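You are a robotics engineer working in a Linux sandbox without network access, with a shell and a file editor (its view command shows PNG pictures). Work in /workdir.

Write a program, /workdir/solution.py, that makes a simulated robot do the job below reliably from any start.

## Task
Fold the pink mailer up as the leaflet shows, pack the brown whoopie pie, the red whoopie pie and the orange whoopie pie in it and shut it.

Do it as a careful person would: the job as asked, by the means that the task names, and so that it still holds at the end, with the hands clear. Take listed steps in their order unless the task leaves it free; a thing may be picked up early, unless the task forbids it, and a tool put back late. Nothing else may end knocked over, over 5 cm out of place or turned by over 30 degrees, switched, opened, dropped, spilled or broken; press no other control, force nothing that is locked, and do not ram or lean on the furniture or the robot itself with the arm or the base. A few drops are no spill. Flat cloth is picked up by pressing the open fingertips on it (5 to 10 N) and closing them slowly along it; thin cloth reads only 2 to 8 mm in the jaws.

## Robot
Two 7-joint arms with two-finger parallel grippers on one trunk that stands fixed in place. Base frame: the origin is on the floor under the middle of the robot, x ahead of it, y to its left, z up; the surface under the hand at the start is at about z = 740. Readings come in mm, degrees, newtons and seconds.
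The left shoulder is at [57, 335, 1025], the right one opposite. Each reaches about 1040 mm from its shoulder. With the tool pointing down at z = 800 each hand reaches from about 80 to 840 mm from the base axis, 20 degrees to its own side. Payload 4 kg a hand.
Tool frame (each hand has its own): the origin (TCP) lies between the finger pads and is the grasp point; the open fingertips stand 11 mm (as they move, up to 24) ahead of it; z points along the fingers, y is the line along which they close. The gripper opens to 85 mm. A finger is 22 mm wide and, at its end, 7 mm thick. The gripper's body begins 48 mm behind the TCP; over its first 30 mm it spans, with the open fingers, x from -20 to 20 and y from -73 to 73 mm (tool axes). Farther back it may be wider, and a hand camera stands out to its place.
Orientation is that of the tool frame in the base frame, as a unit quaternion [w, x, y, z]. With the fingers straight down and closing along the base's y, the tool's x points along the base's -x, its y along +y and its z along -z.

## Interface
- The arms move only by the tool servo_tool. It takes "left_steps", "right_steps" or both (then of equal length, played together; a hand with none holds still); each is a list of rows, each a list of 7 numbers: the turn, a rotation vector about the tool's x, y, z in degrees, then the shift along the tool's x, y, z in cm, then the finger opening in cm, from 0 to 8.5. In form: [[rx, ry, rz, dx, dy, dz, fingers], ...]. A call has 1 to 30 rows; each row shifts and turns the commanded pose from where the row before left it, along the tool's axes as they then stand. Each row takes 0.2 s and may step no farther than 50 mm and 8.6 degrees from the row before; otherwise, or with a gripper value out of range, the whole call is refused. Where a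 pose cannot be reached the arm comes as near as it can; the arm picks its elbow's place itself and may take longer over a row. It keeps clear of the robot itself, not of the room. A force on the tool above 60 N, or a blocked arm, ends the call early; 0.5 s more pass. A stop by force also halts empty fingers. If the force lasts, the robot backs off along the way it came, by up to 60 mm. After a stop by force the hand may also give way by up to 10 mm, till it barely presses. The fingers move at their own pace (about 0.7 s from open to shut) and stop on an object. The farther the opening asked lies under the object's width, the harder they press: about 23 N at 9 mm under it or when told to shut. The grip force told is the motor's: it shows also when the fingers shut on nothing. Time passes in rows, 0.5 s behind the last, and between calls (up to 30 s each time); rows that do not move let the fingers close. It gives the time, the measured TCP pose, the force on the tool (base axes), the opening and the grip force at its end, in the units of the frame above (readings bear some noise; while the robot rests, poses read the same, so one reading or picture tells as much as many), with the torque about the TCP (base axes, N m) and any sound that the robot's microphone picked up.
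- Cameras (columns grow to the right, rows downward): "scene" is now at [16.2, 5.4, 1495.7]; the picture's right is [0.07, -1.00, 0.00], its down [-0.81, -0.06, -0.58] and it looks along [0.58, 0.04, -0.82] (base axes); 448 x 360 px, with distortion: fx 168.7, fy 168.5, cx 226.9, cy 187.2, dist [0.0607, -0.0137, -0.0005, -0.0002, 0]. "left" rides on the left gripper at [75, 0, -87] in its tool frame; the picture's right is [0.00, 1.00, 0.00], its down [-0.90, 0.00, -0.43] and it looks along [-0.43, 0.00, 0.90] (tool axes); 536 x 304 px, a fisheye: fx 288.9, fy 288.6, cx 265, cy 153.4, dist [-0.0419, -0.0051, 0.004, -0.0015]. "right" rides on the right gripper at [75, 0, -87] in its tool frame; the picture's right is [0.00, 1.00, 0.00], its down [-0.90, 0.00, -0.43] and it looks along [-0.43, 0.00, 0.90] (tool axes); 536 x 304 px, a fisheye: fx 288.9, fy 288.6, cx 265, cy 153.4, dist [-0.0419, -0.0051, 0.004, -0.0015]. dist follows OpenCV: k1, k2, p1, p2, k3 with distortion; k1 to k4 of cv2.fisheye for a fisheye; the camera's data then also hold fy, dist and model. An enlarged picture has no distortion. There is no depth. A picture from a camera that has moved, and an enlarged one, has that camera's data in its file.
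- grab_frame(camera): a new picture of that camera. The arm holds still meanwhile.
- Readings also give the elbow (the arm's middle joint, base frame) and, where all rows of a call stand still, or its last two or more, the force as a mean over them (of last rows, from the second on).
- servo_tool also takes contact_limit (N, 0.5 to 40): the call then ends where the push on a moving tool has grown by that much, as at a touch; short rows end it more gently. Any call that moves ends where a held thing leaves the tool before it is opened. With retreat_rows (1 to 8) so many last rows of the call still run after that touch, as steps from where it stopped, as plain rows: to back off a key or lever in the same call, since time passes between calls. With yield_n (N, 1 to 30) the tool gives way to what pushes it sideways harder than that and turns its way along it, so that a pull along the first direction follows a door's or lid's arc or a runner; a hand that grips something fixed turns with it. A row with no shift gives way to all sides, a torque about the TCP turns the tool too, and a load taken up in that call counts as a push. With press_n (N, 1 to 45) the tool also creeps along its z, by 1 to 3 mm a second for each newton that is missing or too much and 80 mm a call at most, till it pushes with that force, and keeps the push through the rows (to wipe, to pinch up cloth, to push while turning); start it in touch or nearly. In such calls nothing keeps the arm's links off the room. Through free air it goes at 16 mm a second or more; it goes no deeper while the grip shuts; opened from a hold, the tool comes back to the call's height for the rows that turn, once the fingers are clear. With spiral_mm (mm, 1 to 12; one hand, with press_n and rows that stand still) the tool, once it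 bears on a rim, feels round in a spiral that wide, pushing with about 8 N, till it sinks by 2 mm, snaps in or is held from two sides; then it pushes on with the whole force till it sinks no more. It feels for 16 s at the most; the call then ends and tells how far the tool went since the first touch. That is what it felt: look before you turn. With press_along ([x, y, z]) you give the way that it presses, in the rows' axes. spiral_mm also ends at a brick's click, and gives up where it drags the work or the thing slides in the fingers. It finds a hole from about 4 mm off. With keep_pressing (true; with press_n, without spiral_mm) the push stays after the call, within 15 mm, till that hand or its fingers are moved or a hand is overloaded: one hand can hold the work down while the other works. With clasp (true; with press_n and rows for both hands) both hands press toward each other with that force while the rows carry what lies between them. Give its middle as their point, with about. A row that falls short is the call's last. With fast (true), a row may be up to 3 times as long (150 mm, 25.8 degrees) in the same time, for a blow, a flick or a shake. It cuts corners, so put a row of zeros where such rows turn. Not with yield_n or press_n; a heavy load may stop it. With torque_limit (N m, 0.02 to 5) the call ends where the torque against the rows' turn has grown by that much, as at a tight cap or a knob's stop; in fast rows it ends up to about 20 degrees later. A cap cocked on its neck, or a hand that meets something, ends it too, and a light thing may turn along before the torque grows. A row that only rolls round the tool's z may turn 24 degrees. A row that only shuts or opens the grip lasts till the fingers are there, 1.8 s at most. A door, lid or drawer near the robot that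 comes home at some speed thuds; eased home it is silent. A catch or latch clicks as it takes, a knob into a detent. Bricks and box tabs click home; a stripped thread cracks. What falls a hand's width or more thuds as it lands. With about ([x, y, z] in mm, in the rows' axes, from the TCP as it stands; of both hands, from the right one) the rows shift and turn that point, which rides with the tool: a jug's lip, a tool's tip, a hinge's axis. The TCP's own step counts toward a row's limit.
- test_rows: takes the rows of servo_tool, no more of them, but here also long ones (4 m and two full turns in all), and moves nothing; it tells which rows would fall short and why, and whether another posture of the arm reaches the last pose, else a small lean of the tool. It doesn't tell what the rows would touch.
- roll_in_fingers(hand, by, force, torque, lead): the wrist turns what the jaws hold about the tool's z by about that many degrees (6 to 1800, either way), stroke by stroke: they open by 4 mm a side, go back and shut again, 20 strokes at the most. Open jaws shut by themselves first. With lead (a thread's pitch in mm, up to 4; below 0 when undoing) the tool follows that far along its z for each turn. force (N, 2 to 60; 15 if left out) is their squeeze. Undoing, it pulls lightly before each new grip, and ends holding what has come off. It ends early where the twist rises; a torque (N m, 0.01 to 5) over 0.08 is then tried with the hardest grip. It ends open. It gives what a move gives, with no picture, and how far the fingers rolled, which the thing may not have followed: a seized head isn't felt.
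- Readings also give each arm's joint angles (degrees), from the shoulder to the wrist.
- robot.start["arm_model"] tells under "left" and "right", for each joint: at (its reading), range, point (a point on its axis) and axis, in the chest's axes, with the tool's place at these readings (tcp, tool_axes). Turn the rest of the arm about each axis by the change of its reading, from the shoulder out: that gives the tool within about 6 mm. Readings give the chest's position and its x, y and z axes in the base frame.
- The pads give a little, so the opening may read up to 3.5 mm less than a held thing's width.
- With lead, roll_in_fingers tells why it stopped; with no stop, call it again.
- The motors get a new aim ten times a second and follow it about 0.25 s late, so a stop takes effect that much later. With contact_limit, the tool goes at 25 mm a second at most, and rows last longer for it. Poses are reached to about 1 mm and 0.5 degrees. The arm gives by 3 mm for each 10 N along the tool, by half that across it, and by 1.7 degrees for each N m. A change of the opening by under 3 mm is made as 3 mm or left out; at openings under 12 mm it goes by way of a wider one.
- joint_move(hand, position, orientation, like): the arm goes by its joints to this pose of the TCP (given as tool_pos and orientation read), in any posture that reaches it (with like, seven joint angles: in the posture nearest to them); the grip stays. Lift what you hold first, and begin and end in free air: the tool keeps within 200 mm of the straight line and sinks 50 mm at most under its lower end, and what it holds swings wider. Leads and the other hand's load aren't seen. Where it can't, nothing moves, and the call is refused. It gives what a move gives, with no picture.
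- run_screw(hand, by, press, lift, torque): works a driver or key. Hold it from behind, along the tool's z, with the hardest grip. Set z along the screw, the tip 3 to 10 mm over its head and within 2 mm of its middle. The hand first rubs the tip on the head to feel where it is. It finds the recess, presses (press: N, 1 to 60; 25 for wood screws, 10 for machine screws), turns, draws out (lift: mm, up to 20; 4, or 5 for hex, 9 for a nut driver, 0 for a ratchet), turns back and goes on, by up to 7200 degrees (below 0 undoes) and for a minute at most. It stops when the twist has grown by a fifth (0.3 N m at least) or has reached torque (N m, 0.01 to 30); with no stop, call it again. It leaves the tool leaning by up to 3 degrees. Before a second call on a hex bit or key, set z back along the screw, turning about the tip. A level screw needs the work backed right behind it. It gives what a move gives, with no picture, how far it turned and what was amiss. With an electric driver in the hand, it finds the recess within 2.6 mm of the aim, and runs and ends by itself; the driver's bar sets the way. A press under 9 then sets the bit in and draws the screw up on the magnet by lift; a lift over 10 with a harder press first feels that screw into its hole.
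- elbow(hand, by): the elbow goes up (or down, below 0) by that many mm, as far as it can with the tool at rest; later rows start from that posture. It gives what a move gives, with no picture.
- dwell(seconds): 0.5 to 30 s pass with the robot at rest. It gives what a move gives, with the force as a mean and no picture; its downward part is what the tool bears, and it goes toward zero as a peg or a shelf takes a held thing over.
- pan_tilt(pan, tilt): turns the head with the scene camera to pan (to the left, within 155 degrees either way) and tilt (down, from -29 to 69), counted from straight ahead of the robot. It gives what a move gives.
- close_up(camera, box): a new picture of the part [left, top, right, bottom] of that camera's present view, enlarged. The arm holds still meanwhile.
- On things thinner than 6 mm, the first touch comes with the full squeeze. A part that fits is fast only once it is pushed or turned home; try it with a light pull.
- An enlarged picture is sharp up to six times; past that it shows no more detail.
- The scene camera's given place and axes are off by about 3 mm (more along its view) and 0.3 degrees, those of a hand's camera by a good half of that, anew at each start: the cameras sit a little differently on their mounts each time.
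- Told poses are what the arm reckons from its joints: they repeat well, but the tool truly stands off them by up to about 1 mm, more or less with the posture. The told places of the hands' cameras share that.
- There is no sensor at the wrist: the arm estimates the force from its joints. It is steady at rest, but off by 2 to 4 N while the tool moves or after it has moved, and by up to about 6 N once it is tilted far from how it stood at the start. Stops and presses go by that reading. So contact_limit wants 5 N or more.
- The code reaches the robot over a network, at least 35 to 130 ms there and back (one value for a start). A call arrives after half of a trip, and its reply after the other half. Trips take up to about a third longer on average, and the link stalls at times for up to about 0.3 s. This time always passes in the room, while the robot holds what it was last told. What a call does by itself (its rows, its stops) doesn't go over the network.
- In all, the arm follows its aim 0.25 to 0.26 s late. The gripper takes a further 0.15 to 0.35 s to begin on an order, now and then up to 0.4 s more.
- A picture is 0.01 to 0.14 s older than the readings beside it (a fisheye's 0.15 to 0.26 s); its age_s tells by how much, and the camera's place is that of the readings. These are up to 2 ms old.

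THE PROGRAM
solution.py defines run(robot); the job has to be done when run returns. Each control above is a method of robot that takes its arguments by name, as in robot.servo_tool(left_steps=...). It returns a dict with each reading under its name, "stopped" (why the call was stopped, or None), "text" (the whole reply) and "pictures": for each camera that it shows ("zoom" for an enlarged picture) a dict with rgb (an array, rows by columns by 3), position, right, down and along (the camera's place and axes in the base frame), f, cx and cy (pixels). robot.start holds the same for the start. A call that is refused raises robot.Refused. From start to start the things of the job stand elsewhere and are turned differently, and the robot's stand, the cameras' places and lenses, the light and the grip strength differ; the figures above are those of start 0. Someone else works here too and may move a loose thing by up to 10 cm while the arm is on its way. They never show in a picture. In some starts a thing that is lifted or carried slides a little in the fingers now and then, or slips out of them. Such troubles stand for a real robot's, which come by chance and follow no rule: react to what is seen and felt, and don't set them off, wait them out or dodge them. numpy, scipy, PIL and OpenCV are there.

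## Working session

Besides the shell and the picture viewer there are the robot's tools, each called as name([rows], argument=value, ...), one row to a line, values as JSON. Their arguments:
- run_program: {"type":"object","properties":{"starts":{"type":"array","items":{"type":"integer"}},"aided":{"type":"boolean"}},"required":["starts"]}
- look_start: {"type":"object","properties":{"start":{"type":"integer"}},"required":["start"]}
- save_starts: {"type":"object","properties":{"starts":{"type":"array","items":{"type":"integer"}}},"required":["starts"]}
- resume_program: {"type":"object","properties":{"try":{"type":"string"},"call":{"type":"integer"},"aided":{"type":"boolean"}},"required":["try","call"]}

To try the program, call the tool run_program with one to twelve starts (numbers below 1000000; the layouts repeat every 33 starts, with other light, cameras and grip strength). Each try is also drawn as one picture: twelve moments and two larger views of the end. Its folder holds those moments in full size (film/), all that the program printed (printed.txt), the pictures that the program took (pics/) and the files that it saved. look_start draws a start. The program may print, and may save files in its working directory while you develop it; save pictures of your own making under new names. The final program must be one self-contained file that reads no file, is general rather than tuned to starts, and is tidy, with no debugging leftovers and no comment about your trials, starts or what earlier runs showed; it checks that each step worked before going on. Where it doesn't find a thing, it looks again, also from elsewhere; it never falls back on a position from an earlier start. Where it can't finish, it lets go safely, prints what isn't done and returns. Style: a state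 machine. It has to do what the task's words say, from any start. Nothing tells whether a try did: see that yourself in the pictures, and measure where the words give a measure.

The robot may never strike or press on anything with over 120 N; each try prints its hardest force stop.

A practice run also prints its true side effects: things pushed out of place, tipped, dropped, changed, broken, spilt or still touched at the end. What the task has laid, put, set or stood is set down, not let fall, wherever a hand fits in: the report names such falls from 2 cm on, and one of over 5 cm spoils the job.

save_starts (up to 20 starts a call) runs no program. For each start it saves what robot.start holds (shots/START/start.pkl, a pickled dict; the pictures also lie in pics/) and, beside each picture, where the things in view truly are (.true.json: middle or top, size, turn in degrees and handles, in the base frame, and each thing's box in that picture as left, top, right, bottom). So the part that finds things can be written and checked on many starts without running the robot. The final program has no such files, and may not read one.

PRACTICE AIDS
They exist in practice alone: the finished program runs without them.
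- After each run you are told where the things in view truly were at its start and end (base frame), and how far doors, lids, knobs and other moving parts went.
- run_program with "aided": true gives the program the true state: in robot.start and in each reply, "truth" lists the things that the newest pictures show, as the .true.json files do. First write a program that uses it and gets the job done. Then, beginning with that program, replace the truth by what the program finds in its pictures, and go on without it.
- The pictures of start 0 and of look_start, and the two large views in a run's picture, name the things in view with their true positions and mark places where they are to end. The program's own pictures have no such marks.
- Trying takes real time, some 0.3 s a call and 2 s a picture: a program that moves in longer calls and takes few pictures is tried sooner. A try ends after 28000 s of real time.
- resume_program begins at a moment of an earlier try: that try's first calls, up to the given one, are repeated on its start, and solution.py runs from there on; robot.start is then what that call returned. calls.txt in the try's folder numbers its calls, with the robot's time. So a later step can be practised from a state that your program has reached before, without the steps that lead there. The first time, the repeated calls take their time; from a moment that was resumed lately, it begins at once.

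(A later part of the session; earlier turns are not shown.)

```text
truly, parts that move: pink mailer left front ear turns from 90 (shut) to 0 (open) degrees: -0 at the start, -66.8 to 147.4 on the way, 89.4 at the end; pink mailer front wall turns from 90 (shut) to 0 (open) degrees: 0 at the start, -2.5 to 157.4 on the way, 89.5 at the end; pink mailer left outer wall turns from 90 (shut) to 0 (open) degrees: -0 at the start, -0 to 90.4 on the way, 89.5 at the end; pink mailer left wall top turns from 90 (shut) to 0 (open) degrees: -0 at the start, -0 to 98.5 on the way, 84.1 at the end; pink mailer left inner wall turns from 90 (shut) to 0 (open) degrees: -0 at the start, -0 to 109.3 on the way, 95.1 at the end; pink mailer right front ear turns from 90 (shut) to 0 (open) degrees: -0 at the start, -66.8 to 148 on the way, 89.4 at the end; pink mailer left back ear turns from 90 (shut) to 0 (open) degrees: 0 at the start, -72.1 to 147 on the way, 89.4 at the end; pink mailer back wall turns from 90 (shut) to 0 (open) degrees: -0 at the start, -0.4 to 159.1 on the way, 90.9 at the end
The mailer is folded up, packed and shut.

start 146: the program ran to its end; ended at 809 s after 466 calls; force stops 0; side effects: none; picture: runs/095_start146/film.png
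truly, at the start (base frame, mm): pink mailer middle [502.0, -130.0, 741.0], turned -60.0 degrees; brown whoopie pie middle [595.0, 153.0, 766.0], turned -23.0 degrees; pink mailer inside top [505.0, -128.0, 743.0], turned -60.0 degrees; red whoopie pie middle [678.0, 140.0, 766.0], turned -9.0 degrees; orange whoopie pie middle [761.0, 127.0, 766.0], turned 5.0 degrees; pink mailer front wall middle [432.0, -170.0, 741.0], turned to 0.0 degrees (shut 90.0, open 0.0); pink mailer right outer wall middle [568.0, -244.0, 741.0], turned to -0.0 degrees (shut 90.0, open 0.0); pink mailer right front ear middle [494.0, -275.0, 741.0], turned to -0.0 degrees (shut 90.0, open 0.0); pink mailer right wall top middle [584.0, -272.0, 741.0], turned to -0.0 degrees (shut 90.0, open 0.0); pink mailer back wall middle [572.0, -89.0, 741.0], turned to -0.0 degrees (shut 90.0, open 0.0); pink mailer right back ear middle [631.0, -196.0, 741.0], turned to 0.0 degrees (shut 90.0, open 0.0); pink mailer right inner wall middle [600.0, -300.0, 741.0], turned to -0.0 degrees (shut 90.0, open 0.0); pink mailer left front ear middle [372.0, -63.0, 741.0], turned to -0.0 degrees (shut 90.0, open 0.0); pink mailer left outer wall middle [436.0, -15.0, 741.0], turned to -0.0 degrees (shut 90.0, open 0.0); pink mailer lid middle [640.0, -50.0, 741.0], turned to -0.0 degrees (shut 90.0, open 0.0); pink mailer right lid wing middle [697.0, -148.0, 741.0], turned to 0.0 degrees (shut 90.0, open 0.0)
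truly, at the end (base frame, mm): pink mailer middle [506.0, -177.0, 741.0], turned -93.0 degrees; pink mailer inside top [510.0, -177.0, 743.0], turned -93.0 degrees; pink mailer right wall top middle [501.0, -277.0, 799.0], turned to 93.7 degrees (shut 90.0, open 0.0); pink mailer right outer wall middle [501.0, -280.0, 771.0], turned to 89.5 degrees (shut 90.0, open 0.0); pink mailer right lid wing middle [503.0, -268.0, 777.0], turned to 93.4 degrees (shut 90.0, open 0.0); pink mailer right inner wall middle [501.0, -273.0, 771.0], turned to 85.6 degrees (shut 90.0, open 0.0); pink mailer lid middle [507.0, -177.0, 798.0], turned to 91.0 degrees (shut 90.0, open 0.0); pink mailer front wall middle [454.0, -174.0, 770.0], turned to 89.5 degrees (shut 90.0, open 0.0); pink mailer tuck flap middle [457.0, -174.0, 771.0], turned to 88.6 degrees (shut 90.0, open 0.0); pink mailer back wall middle [557.0, -179.0, 771.0], turned to 90.9 degrees (shut 90.0, open 0.0); berry cream round middle [671.0, 428.0, 750.0], turned 90.0 degrees; vanilla cream round middle [672.0, 512.0, 750.0], turned 90.0 degrees; pink mailer left wall top middle [511.0, -77.0, 800.0], turned to 84.3 degrees (shut 90.0, open 0.0); pink mailer left lid wing middle [512.0, -86.0, 777.0], turned to 94.0 degrees (shut 90.0, open 0.0); pink mailer left front ear middle [482.0, -75.0, 769.0], turned to 89.4 degrees (shut 90.0, open 0.0)
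truly, parts that move: pink mailer front wall turns from 90 (shut) to 0 (open) degrees: 0 at the start, -2.5 to 157.8 on the way, 89.5 at the end; pink mailer right outer wall turns from 90 (shut) to 0 (open) degrees: -0 at the start, -0 to 90.4 on the way, 89.5 at the end; pink mailer right front ear turns from 90 (shut) to 0 (open) degrees: -0 at the start, -68 to 147.7 on the way, 89.4 at the end; pink mailer right wall top turns from 90 (shut) to 0 (open) degrees: -0 at the start, -0 to 99.4 on the way, 93.7 at the end; pink mailer back wall turns from 90 (shut) to 0 (open) degrees: -0 at the start, -0.4 to 159.1 on the way, 90.9 at the end; pink mailer right back ear turns from 90 (shut) to 0 (open) degrees: 0 at the start, -72 to 147.3 on the way, 89.5 at the end; pink mailer right inner wall turns from 90 (shut) to 0 (open) degrees: -0 at the start, -0 to 107.3 on the way, 85.6 at the end; pink mailer left front ear turns from 90 (shut) to 0 (open) degrees: -0 at the start, -68 to 147.6 on the way, 89.4 at the end
The mailer is folded up, packed and shut.

start 147: the program ran to its end; ended at 766 s after 463 calls; force stops 0; side effects: pie velvet was dropped, not set down; red whoopie pie was let fall 5 cm into its place; picture: runs/095_start147/film.png
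truly, at the start (base frame, mm): pink mailer middle [647.0, -191.0, 742.0], turned 163.0 degrees; brown whoopie pie middle [713.0, 123.0, 766.0], turned 123.0 degrees; pink mailer inside top [646.0, -195.0, 743.0], turned 163.0 degrees; red whoopie pie middle [651.0, 181.0, 766.0], turned 137.0 degrees; orange whoopie pie middle [590.0, 238.0, 766.0], turned 151.0 degrees; pink mailer right outer wall middle [520.0, -153.0, 742.0], turned to -0.1 degrees (shut 90.0, open 0.0); pink mailer right wall top middle [489.0, -144.0, 742.0], turned to -0.0 degrees (shut 90.0, open 0.0); pink mailer right back ear middle [508.0, -232.0, 742.0], turned to -0.0 degrees (shut 90.0, open 0.0); pink mailer right inner wall middle [459.0, -135.0, 742.0], turned to 0.0 degrees (shut 90.0, open 0.0); pink mailer right front ear middle [553.0, -80.0, 742.0], turned to -0.0 degrees (shut 90.0, open 0.0); pink mailer right lid wing middle [493.0, -312.0, 742.0], turned to -0.0 degrees (shut 90.0, open 0.0); pink mailer back wall middle [624.0, -268.0, 742.0], turned to -0.1 degrees (shut 90.0, open 0.0); serving board middle [651.0, 181.0, 745.0], turned 137.0 degrees; pink mailer front wall middle [670.0, -114.0, 742.0], turned to -0.0 degrees (shut 90.0, open 0.0); pink mailer lid middle [602.0, -344.0, 742.0], turned to -0.0 degrees (shut 90.0, open 0.0); pink mailer tuck flap middle [581.0, -416.0, 741.0], turned to 0.0 degrees (shut 90.0, open 0.0)
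truly, at the end (base frame, mm): pink mailer middle [508.0, -175.0, 741.0], turned -91.0 degrees; brown whoopie pie middle [531.0, -117.0, 759.0], turned 124.0 degrees; pink mailer inside top [512.0, -175.0, 743.0], turned -91.0 degrees; red whoopie pie middle [597.0, 75.0, 756.0], turned -164.0 degrees; orange whoopie pie middle [590.0, 238.0, 766.0], turned 151.0 degrees; pink mailer right wall top middle [507.0, -275.0, 799.0], turned to 92.1 degrees (shut 90.0, open 0.0); pink mailer right lid wing middle [577.0, -289.0, 846.0], turned to 1.1 degrees (shut 90.0, open 0.0); pink mailer right outer wall middle [507.0, -278.0, 771.0], turned to 89.5 degrees (shut 90.0, open 0.0); pink mailer right inner wall middle [507.0, -271.0, 771.0], turned to 87.2 degrees (shut 90.0, open 0.0); pink mailer front wall middle [456.0, -174.0, 770.0], turned to 89.3 degrees (shut 90.0, open 0.0); pink mailer tuck flap middle [606.0, -176.0, 916.0], turned to 0.9 degrees (shut 90.0, open 0.0); pink mailer lid middle [579.0, -175.0, 846.0], turned to -20.9 degrees (shut 90.0, open 0.0); pink mailer back wall middle [560.0, -175.0, 771.0], turned to 89.2 degrees (shut 90.0, open 0.0); berry cream round middle [670.0, 428.0, 750.0], turned 90.0 degrees; vanilla cream round middle [671.0, 512.0, 750.0], turned 90.0 degrees; pink mailer left wall top middle [509.0, -74.0, 800.0], turned to 85.8 degrees (shut 90.0, open 0.0)
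truly, parts that move: pink mailer right outer wall turns from 90 (shut) to 0 (open) degrees: -0.1 at the start, -0.1 to 90.4 on the way, 89.5 at the end; pink mailer right wall top turns from 90 (shut) to 0 (open) degrees: -0 at the start, -0 to 99.1 on the way, 92.1 at the end; pink mailer right back ear turns from 90 (shut) to 0 (open) degrees: -0 at the start, -73.4 to 146.2 on the way, 89.4 at the end; pink mailer right inner wall turns from 90 (shut) to 0 (open) degrees: 0 at the start, 0 to 109.2 on the way, 87.2 at the end; pink mailer right front ear turns from 90 (shut) to 0 (open) degrees: -0 at the start, -65.9 to 148.6 on the way, 89.4 at the end; pink mailer right lid wing turns from 90 (shut) to 0 (open) degrees: -0 at the start, -0 to 1.5 on the way, 1.1 at the end; pink mailer back wall turns from 90 (shut) to 0 (open) degrees: -0.1 at the start, -0.2 to 159.5 on the way, 89.2 at the end; pink mailer front wall turns from 90 (shut) to 0 (open) degrees: -0 at the start, -2.5 to 157.2 on the way, 89.3 at the end
Could not pack the red pie: the pie is not in the fingers
Could not pack the red pie: a pose is out of reach
Could not pack the red pie: a pose is out of reach
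Could not pack the red pie: a pose is out of reach
Could not pack the red pie: a pose is out of reach
Could not pack the red pie: a pose is out of reach
Not done: pack the red pie; pack the orange pie; turn the left wing in; turn the right wing in; crease the flap; lower the lid; tuck the flap in; press the lid shut

start 148: the program ran to its end; ended at 810 s after 476 calls; force stops 0; side effects: none; picture: runs/095_start148/film.png
truly, at the start (base frame, mm): pink mailer middle [519.0, -119.0, 742.0], turned 58.0 degrees; brown whoopie pie middle [525.0, 230.0, 766.0], turned 3.0 degrees; pink mailer inside top [515.0, -116.0, 743.0], turned 58.0 degrees; red whoopie pie middle [605.0, 255.0, 766.0], turned 17.0 degrees; orange whoopie pie middle [685.0, 280.0, 766.0], turned 31.0 degrees; serving board middle [605.0, 255.0, 745.0], turned 17.0 degrees; pink mailer left back ear middle [386.0, -179.0, 742.0], turned to 0.0 degrees (shut 90.0, open 0.0); pink mailer left outer wall middle [447.0, -230.0, 742.0], turned to 0.0 degrees (shut 90.0, open 0.0); pink mailer left wall top middle [430.0, -258.0, 742.0], turned to -0.0 degrees (shut 90.0, open 0.0); pink mailer back wall middle [450.0, -75.0, 742.0], turned to -0.1 degrees (shut 90.0, open 0.0); pink mailer left lid wing middle [323.0, -128.0, 742.0], turned to -0.0 degrees (shut 90.0, open 0.0); pink mailer left inner wall middle [413.0, -284.0, 742.0], turned to -0.0 degrees (shut 90.0, open 0.0); pink mailer left front ear middle [520.0, -264.0, 742.0], turned to 0.0 degrees (shut 90.0, open 0.0); pink mailer right lid wing middle [445.0, 63.0, 742.0], turned to -0.0 degrees (shut 90.0, open 0.0); pink mailer lid middle [384.0, -33.0, 742.0], turned to -0.0 degrees (shut 90.0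, open 0.0); pink mailer front wall middle [586.0, -162.0, 742.0], turned to -0.0 degrees (shut 90.0, open 0.0)
truly, at the end (base frame, mm): pink mailer middle [510.0, -177.0, 741.0], turned -92.0 degrees; pink mailer inside top [514.0, -177.0, 743.0], turned -92.0 degrees; pink mailer right wall top middle [506.0, -277.0, 799.0], turned to 94.4 degrees (shut 90.0, open 0.0); pink mailer right outer wall middle [506.0, -280.0, 771.0], turned to 89.5 degrees (shut 90.0, open 0.0); pink mailer right lid wing middle [508.0, -267.0, 777.0], turned to 93.2 degrees (shut 90.0, open 0.0); pink mailer right inner wall middle [507.0, -273.0, 771.0], turned to 84.9 degrees (shut 90.0, open 0.0); pink mailer front wall middle [459.0, -175.0, 770.0], turned to 89.6 degrees (shut 90.0, open 0.0); pink mailer lid middle [511.0, -177.0, 798.0], turned to 91.3 degrees (shut 90.0, open 0.0); pink mailer tuck flap middle [462.0, -175.0, 770.0], turned to 88.3 degrees (shut 90.0, open 0.0); pink mailer back wall middle [561.0, -179.0, 771.0], turned to 90.8 degrees (shut 90.0, open 0.0); serving board middle [605.0, 255.0, 745.0], turned 17.0 degrees; berry cream round middle [670.0, 428.0, 750.0], turned 90.0 degrees; vanilla cream round middle [671.0, 512.0, 750.0], turned 90.0 degrees; pink mailer left wall top middle [514.0, -77.0, 800.0], turned to 84.3 degrees (shut 90.0, open 0.0); pink mailer left lid wing middle [515.0, -86.0, 777.0], turned to 93.0 degrees (shut 90.0, open 0.0); pink mailer left front ear middle [485.0, -75.0, 769.0], turned to 89.4 degrees (shut 90.0, open 0.0)
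truly, parts that move: pink mailer left back ear turns from 90 (shut) to 0 (open) degrees: 0 at the start, -73.1 to 147.9 on the way, 89.4 at the end; pink mailer left outer wall turns from 90 (shut) to 0 (open) degrees: 0 at the start, 0 to 90.4 on the way, 89.5 at the end; pink mailer left wall top turns from 90 (shut) to 0 (open) degrees: -0 at the start, -0 to 98.8 on the way, 84.3 at the end; pink mailer back wall turns from 90 (shut) to 0 (open) degrees: -0.1 at the start, -0.2 to 159.4 on the way, 90.8 at the end; pink mailer left lid wing turns from 90 (shut) to 0 (open) degrees: -0 at the start, -0 to 157.1 on the way, 93 at the end; pink mailer left inner wall turns from 90 (shut) to 0 (open) degrees: -0 at the start, -0 to 109.8 on the way, 95 at the end; pink mailer left front ear turns from 90 (shut) to 0 (open) degrees: 0 at the start, -68.1 to 147.5 on the way, 89.4 at the end; pink mailer right lid wing turns from 90 (shut) to 0 (open) degrees: -0 at the start, -0 to 157.5 on the way, 93.2 at the end
The mailer is folded up, packed and shut.

start 149: the program ran to its end; ended at 810 s after 448 calls; force stops 0; side effects: none; picture: runs/095_start149/film.png
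truly, at the start (base frame, mm): pink mailer middle [457.0, -144.0, 741.0], turned -88.0 degrees; brown whoopie pie middle [658.0, 90.0, 766.0], turned 121.0 degrees; pink mailer inside top [461.0, -144.0, 743.0], turned -88.0 degrees; red whoopie pie middle [599.0, 150.0, 766.0], turned 135.0 degrees; orange whoopie pie middle [540.0, 209.0, 766.0], turned 149.0 degrees; serving board middle [599.0, 150.0, 745.0], turned 135.0 degrees; pink mailer left inner wall middle [451.0, 52.0, 741.0], turned to -0.0 degrees (shut 90.0, open 0.0); pink mailer left wall top middle [452.0, 20.0, 741.0], turned to -0.0 degrees (shut 90.0, open 0.0); berry cream round middle [670.0, 328.0, 750.0], turned 90.0 degrees; pink mailer front wall middle [377.0, -147.0, 741.0], turned to 0.0 degrees (shut 90.0, open 0.0); pink mailer left outer wall middle [453.0, -12.0, 741.0], turned to -0.0 degrees (shut 90.0, open 0.0); pink mailer left back ear middle [533.0, -20.0, 741.0], turned to 0.0 degrees (shut 90.0, open 0.0); pink mailer right front ear middle [381.0, -269.0, 741.0], turned to -0.0 degrees (shut 90.0, open 0.0); pink mailer right outer wall middle [461.0, -277.0, 741.0], turned to -0.0 degrees (shut 90.0, open 0.0); pink mailer back wall middle [538.0, -142.0, 741.0], turned to -0.0 degrees (shut 90.0, open 0.0); pink mailer right wall top middle [461.0, -309.0, 741.0], turned to -0.0 degrees (shut 90.0, open 0.0)
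truly, at the end (base frame, mm): pink mailer middle [509.0, -187.0, 741.0], turned -99.0 degrees; pink mailer inside top [513.0, -187.0, 743.0], turned -99.0 degrees; pink mailer right wall top middle [494.0, -286.0, 800.0], turned to 89.6 degrees (shut 90.0, open 0.0); pink mailer right front ear middle [465.0, -281.0, 769.0], turned to 89.4 degrees (shut 90.0, open 0.0); pink mailer right outer wall middle [493.0, -289.0, 771.0], turned to 89.5 degrees (shut 90.0, open 0.0); pink mailer right lid wing middle [496.0, -277.0, 776.0], turned to 92.9 degrees (shut 90.0, open 0.0); pink mailer right inner wall middle [494.0, -282.0, 771.0], turned to 89.6 degrees (shut 90.0, open 0.0); pink mailer lid middle [510.0, -187.0, 798.0], turned to 91.2 degrees (shut 90.0, open 0.0); pink mailer front wall middle [458.0, -178.0, 770.0], turned to 89.5 degrees (shut 90.0, open 0.0); pink mailer tuck flap middle [461.0, -179.0, 770.0], turned to 88.3 degrees (shut 90.0, open 0.0); pink mailer back wall middle [560.0, -194.0, 771.0], turned to 91.0 degrees (shut 90.0, open 0.0); vanilla cream round middle [671.0, 412.0, 750.0], turned 90.0 degrees; berry cream round middle [670.0, 328.0, 750.0], turned 90.0 degrees; pink mailer left wall top middle [525.0, -88.0, 800.0], turned to 86.7 degrees (shut 90.0, open 0.0); pink mailer left lid wing middle [524.0, -97.0, 777.0], turned to 94.6 degrees (shut 90.0, open 0.0); pink mailer left front ear middle [496.0, -83.0, 769.0], turned to 89.4 degrees (shut 90.0, open 0.0)
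truly, parts that move: pink mailer left inner wall turns from 90 (shut) to 0 (open) degrees: -0 at the start, -0 to 110.1 on the way, 92.6 at the end; pink mailer left wall top turns from 90 (shut) to 0 (open) degrees: -0 at the start, -0 to 98.1 on the way, 86.7 at the end; pink mailer front wall turns from 90 (shut) to 0 (open) degrees: 0 at the start, -2.3 to 157.8 on the way, 89.5 at the end; pink mailer left outer wall turns from 90 (shut) to 0 (open) degrees: -0 at the start, -0 to 90.4 on the way, 89.5 at the end; pink mailer left back ear turns from 90 (shut) to 0 (open) degrees: 0 at the start, -73.2 to 145 on the way, 89.4 at the end; pink mailer right front ear turns from 90 (shut) to 0 (open) degrees: -0 at the start, -68.2 to 147.6 on the way, 89.4 at the end; pink mailer right outer wall turns from 90 (shut) to 0 (open) degrees: -0 at the start, -0 to 90.4 on the way, 89.5 at the end; pink mailer back wall turns from 90 (shut) to 0 (open) degrees: -0 at the start, -0.6 to 159.4 on the way, 91 at the end
The mailer is folded up, packed and shut.

start 156: the program ran to its end; ended at 802 s after 460 calls; force stops 0; side effects: none; picture: runs/095_start156/film.png
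truly, at the start (base frame, mm): pink mailer middle [544.0, -195.0, 741.0], turned -117.0 degrees; brown whoopie pie middle [658.0, 238.0, 766.0], turned -170.0 degrees; pink mailer inside top [547.0, -197.0, 743.0], turned -117.0 degrees; red whoopie pie middle [581.0, 203.0, 766.0], turned -156.0 degrees; orange whoopie pie middle [504.0, 169.0, 766.0], turned -142.0 degrees; serving board middle [581.0, 203.0, 745.0], turned -156.0 degrees; pink mailer front wall middle [472.0, -159.0, 741.0], turned to 0.0 degrees (shut 90.0, open 0.0); pink mailer right front ear middle [418.0, -269.0, 741.0], turned to -0.0 degrees (shut 90.0, open 0.0); pink mailer right outer wall middle [484.0, -313.0, 741.0], turned to -0.0 degrees (shut 90.0, open 0.0); pink mailer back wall middle [616.0, -232.0, 741.0], turned to -0.0 degrees (shut 90.0, open 0.0); pink mailer right wall top middle [469.0, -342.0, 741.0], turned to -0.0 degrees (shut 90.0, open 0.0); pink mailer right back ear middle [559.0, -340.0, 741.0], turned to 0.0 degrees (shut 90.0, open 0.0); pink mailer left front ear middle [529.0, -50.0, 741.0], turned to -0.0 degrees (shut 90.0, open 0.0); pink mailer left outer wall middle [604.0, -77.0, 741.0], turned to -0.0 degrees (shut 90.0, open 0.0); pink mailer right inner wall middle [455.0, -370.0, 741.0], turned to -0.0 degrees (shut 90.0, open 0.0); pink mailer left back ear middle [670.0, -122.0, 741.0], turned to 0.0 degrees (shut 90.0, open 0.0)
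truly, at the end (base frame, mm): pink mailer middle [500.0, -179.0, 741.0], turned -94.0 degrees; pink mailer inside top [504.0, -179.0, 743.0], turned -94.0 degrees; pink mailer right wall top middle [492.0, -279.0, 800.0], turned to 90.4 degrees (shut 90.0, open 0.0); pink mailer right outer wall middle [492.0, -282.0, 771.0], turned to 89.5 degrees (shut 90.0, open 0.0); pink mailer right lid wing middle [494.0, -270.0, 777.0], turned to 92.5 degrees (shut 90.0, open 0.0); pink mailer right inner wall middle [492.0, -275.0, 771.0], turned to 88.9 degrees (shut 90.0, open 0.0); pink mailer lid middle [500.0, -179.0, 798.0], turned to 90.5 degrees (shut 90.0, open 0.0); pink mailer tuck flap middle [451.0, -175.0, 771.0], turned to 89.0 degrees (shut 90.0, open 0.0); pink mailer front wall middle [448.0, -175.0, 770.0], turned to 89.6 degrees (shut 90.0, open 0.0); pink mailer back wall middle [551.0, -183.0, 771.0], turned to 90.8 degrees (shut 90.0, open 0.0); berry cream round middle [670.0, 428.0, 750.0], turned 90.0 degrees; serving board middle [581.0, 203.0, 745.0], turned -156.0 degrees; vanilla cream round middle [671.0, 512.0, 750.0], turned 90.0 degrees; pink mailer left wall top middle [507.0, -79.0, 800.0], turned to 83.1 degrees (shut 90.0, open 0.0); pink mailer left lid wing middle [508.0, -88.0, 777.0], turned to 92.6 degrees (shut 90.0, open 0.0); pink mailer left front ear middle [478.0, -77.0, 769.0], turned to 89.4 degrees (shut 90.0, open 0.0)
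truly, parts that move: pink mailer front wall turns from 90 (shut) to 0 (open) degrees: 0 at the start, -2.6 to 157.9 on the way, 89.6 at the end; pink mailer right front ear turns from 90 (shut) to 0 (open) degrees: -0 at the start, -68.4 to 149.6 on the way, 89.4 at the end; pink mailer right outer wall turns from 90 (shut) to 0 (open) degrees: -0 at the start, -0 to 90.3 on the way, 89.5 at the end; pink mailer back wall turns from 90 (shut) to 0 (open) degrees: -0 at the start, -0.2 to 159.2 on the way, 90.8 at the end; pink mailer right wall top turns from 90 (shut) to 0 (open) degrees: -0 at the start, -0 to 98.8 on the way, 90.4 at the end; pink mailer right back ear turns from 90 (shut) to 0 (open) degrees: 0 at the start, -72.5 to 147.2 on the way, 89.4 at the end; pink mailer left front ear turns from 90 (shut) to 0 (open) degrees: -0 at the start, -68.4 to 146.1 on the way, 89.4 at the end; pink mailer left outer wall turns from 90 (shut) to 0 (open) degrees: -0 at the start, -0 to 90.4 on the way, 89.6 at the end
The mailer is folded up, packed and shut.

start 160: the program ran to its end; ended at 792 s after 460 calls; force stops 0; side effects: none; picture: runs/095_start160/film.png
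truly, at the start (base frame, mm): pink mailer middle [617.0, -139.0, 741.0], turned -121.0 degrees; brown whoopie pie middle [752.0, 138.0, 766.0], turned 93.0 degrees; pink mailer inside top [620.0, -141.0, 743.0], turned -121.0 degrees; red whoopie pie middle [728.0, 218.0, 766.0], turned 107.0 degrees; orange whoopie pie middle [704.0, 299.0, 766.0], turned 121.0 degrees; pink mailer right front ear middle [486.0, -203.0, 741.0], turned to -0.0 degrees (shut 90.0, open 0.0); serving board middle [728.0, 218.0, 745.0], turned 107.0 degrees; pink mailer left front ear middle [612.0, 7.0, 741.0], turned to -0.0 degrees (shut 90.0, open 0.0); pink mailer front wall middle [548.0, -98.0, 741.0], turned to 0.0 degrees (shut 90.0, open 0.0); pink mailer right outer wall middle [549.0, -253.0, 741.0], turned to -0.0 degrees (shut 90.0, open 0.0); pink mailer right wall top middle [532.0, -280.0, 741.0], turned to -0.0 degrees (shut 90.0, open 0.0); pink mailer right inner wall middle [516.0, -307.0, 741.0], turned to -0.0 degrees (shut 90.0, open 0.0); pink mailer left inner wall middle [718.0, 29.0, 741.0], turned to -0.0 degrees (shut 90.0, open 0.0); pink mailer left wall top middle [701.0, 2.0, 741.0], turned to -0.0 degrees (shut 90.0, open 0.0); pink mailer left outer wall middle [685.0, -25.0, 741.0], turned to -0.0 degrees (shut 90.0, open 0.0); pink mailer right back ear middle [622.0, -285.0, 741.0], turned to 0.0 degrees (shut 90.0, open 0.0)
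truly, at the end (base frame, mm): pink mailer middle [580.0, -174.0, 741.0], turned -93.0 degrees; pink mailer inside top [584.0, -174.0, 743.0], turned -93.0 degrees; pink mailer right wall top middle [575.0, -274.0, 800.0], turned to 83.9 degrees (shut 90.0, open 0.0); pink mailer right front ear middle [546.0, -273.0, 769.0], turned to 89.4 degrees (shut 90.0, open 0.0); pink mailer right outer wall middle [575.0, -278.0, 771.0], turned to 89.5 degrees (shut 90.0, open 0.0); pink mailer right inner wall middle [575.0, -271.0, 772.0], turned to 95.3 degrees (shut 90.0, open 0.0); pink mailer right lid wing middle [577.0, -265.0, 776.0], turned to 92.7 degrees (shut 90.0, open 0.0); pink mailer front wall middle [529.0, -171.0, 770.0], turned to 89.5 degrees (shut 90.0, open 0.0); pink mailer tuck flap middle [532.0, -172.0, 770.0], turned to 88.0 degrees (shut 90.0, open 0.0); pink mailer lid middle [581.0, -174.0, 797.0], turned to 91.5 degrees (shut 90.0, open 0.0); pink mailer back wall middle [631.0, -177.0, 771.0], turned to 90.9 degrees (shut 90.0, open 0.0)
truly, parts that move: pink mailer right front ear turns from 90 (shut) to 0 (open) degrees: -0 at the start, -66.5 to 149.3 on the way, 89.4 at the end; pink mailer left front ear turns from 90 (shut) to 0 (open) degrees: -0 at the start, -66.5 to 149.6 on the way, 89.4 at the end; pink mailer front wall turns from 90 (shut) to 0 (open) degrees: 0 at the start, -2.3 to 157.3 on the way, 89.5 at the end; pink mailer right outer wall turns from 90 (shut) to 0 (open) degrees: -0 at the start, -0 to 90.4 on the way, 89.5 at the end; pink mailer right wall top turns from 90 (shut) to 0 (open) degrees: -0 at the start, -0 to 99.4 on the way, 83.9 at the end; pink mailer right inner wall turns from 90 (shut) to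 0 (open) degrees: -0 at the start, -0 to 109.5 on the way, 95.3 at the end; pink mailer left inner wall turns from 90 (shut) to 0 (open) degrees: -0 at the start, -0 to 100.8 on the way, 97.1 at the end; pink mailer left wall top turns from 90 (shut) to 0 (open) degrees: -0 at the start, -0 to 94 on the way, 82.1 at the end
The mailer is folded up, packed and shut.
```

```bash
cd /workdir; ls runs | tail -20; cat runs/095_start147/printed.txt; echo; cat runs/095_start142/printed.txt; ls runs/095_start147
```

```text
088_start130
088_start131
089_start127
090_start127
091_start127
092_start112
093_start130
094_start131
095_start140
095_start141
095_start142
095_start143
095_start144
095_start145
095_start146
095_start147
095_start148
095_start149
095_start156
095_start160
Could not pack the red pie: the pie is not in the fingers
Could not pack the red pie: a pose is out of reach
Could not pack the red pie: a pose is out of reach
Could not pack the red pie: a pose is out of reach
Could not pack the red pie: a pose is out of reach
Could not pack the red pie: a pose is out of reach
Not done: pack the red pie; pack the orange pie; turn the left wing in; turn the right wing in; crease the flap; lower the lid; tuck the flap in; press the lid shut

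Could not pack the red pie: the pie is not in the fingers
Could not pack the red pie: the red pie does not stay in the fingers
Could not pack the red pie: the red pie does not stay in the fingers
The mailer is folded up, packed and shut.
calls.txt
film
film.png
pics
printed.txt
solution.py
```

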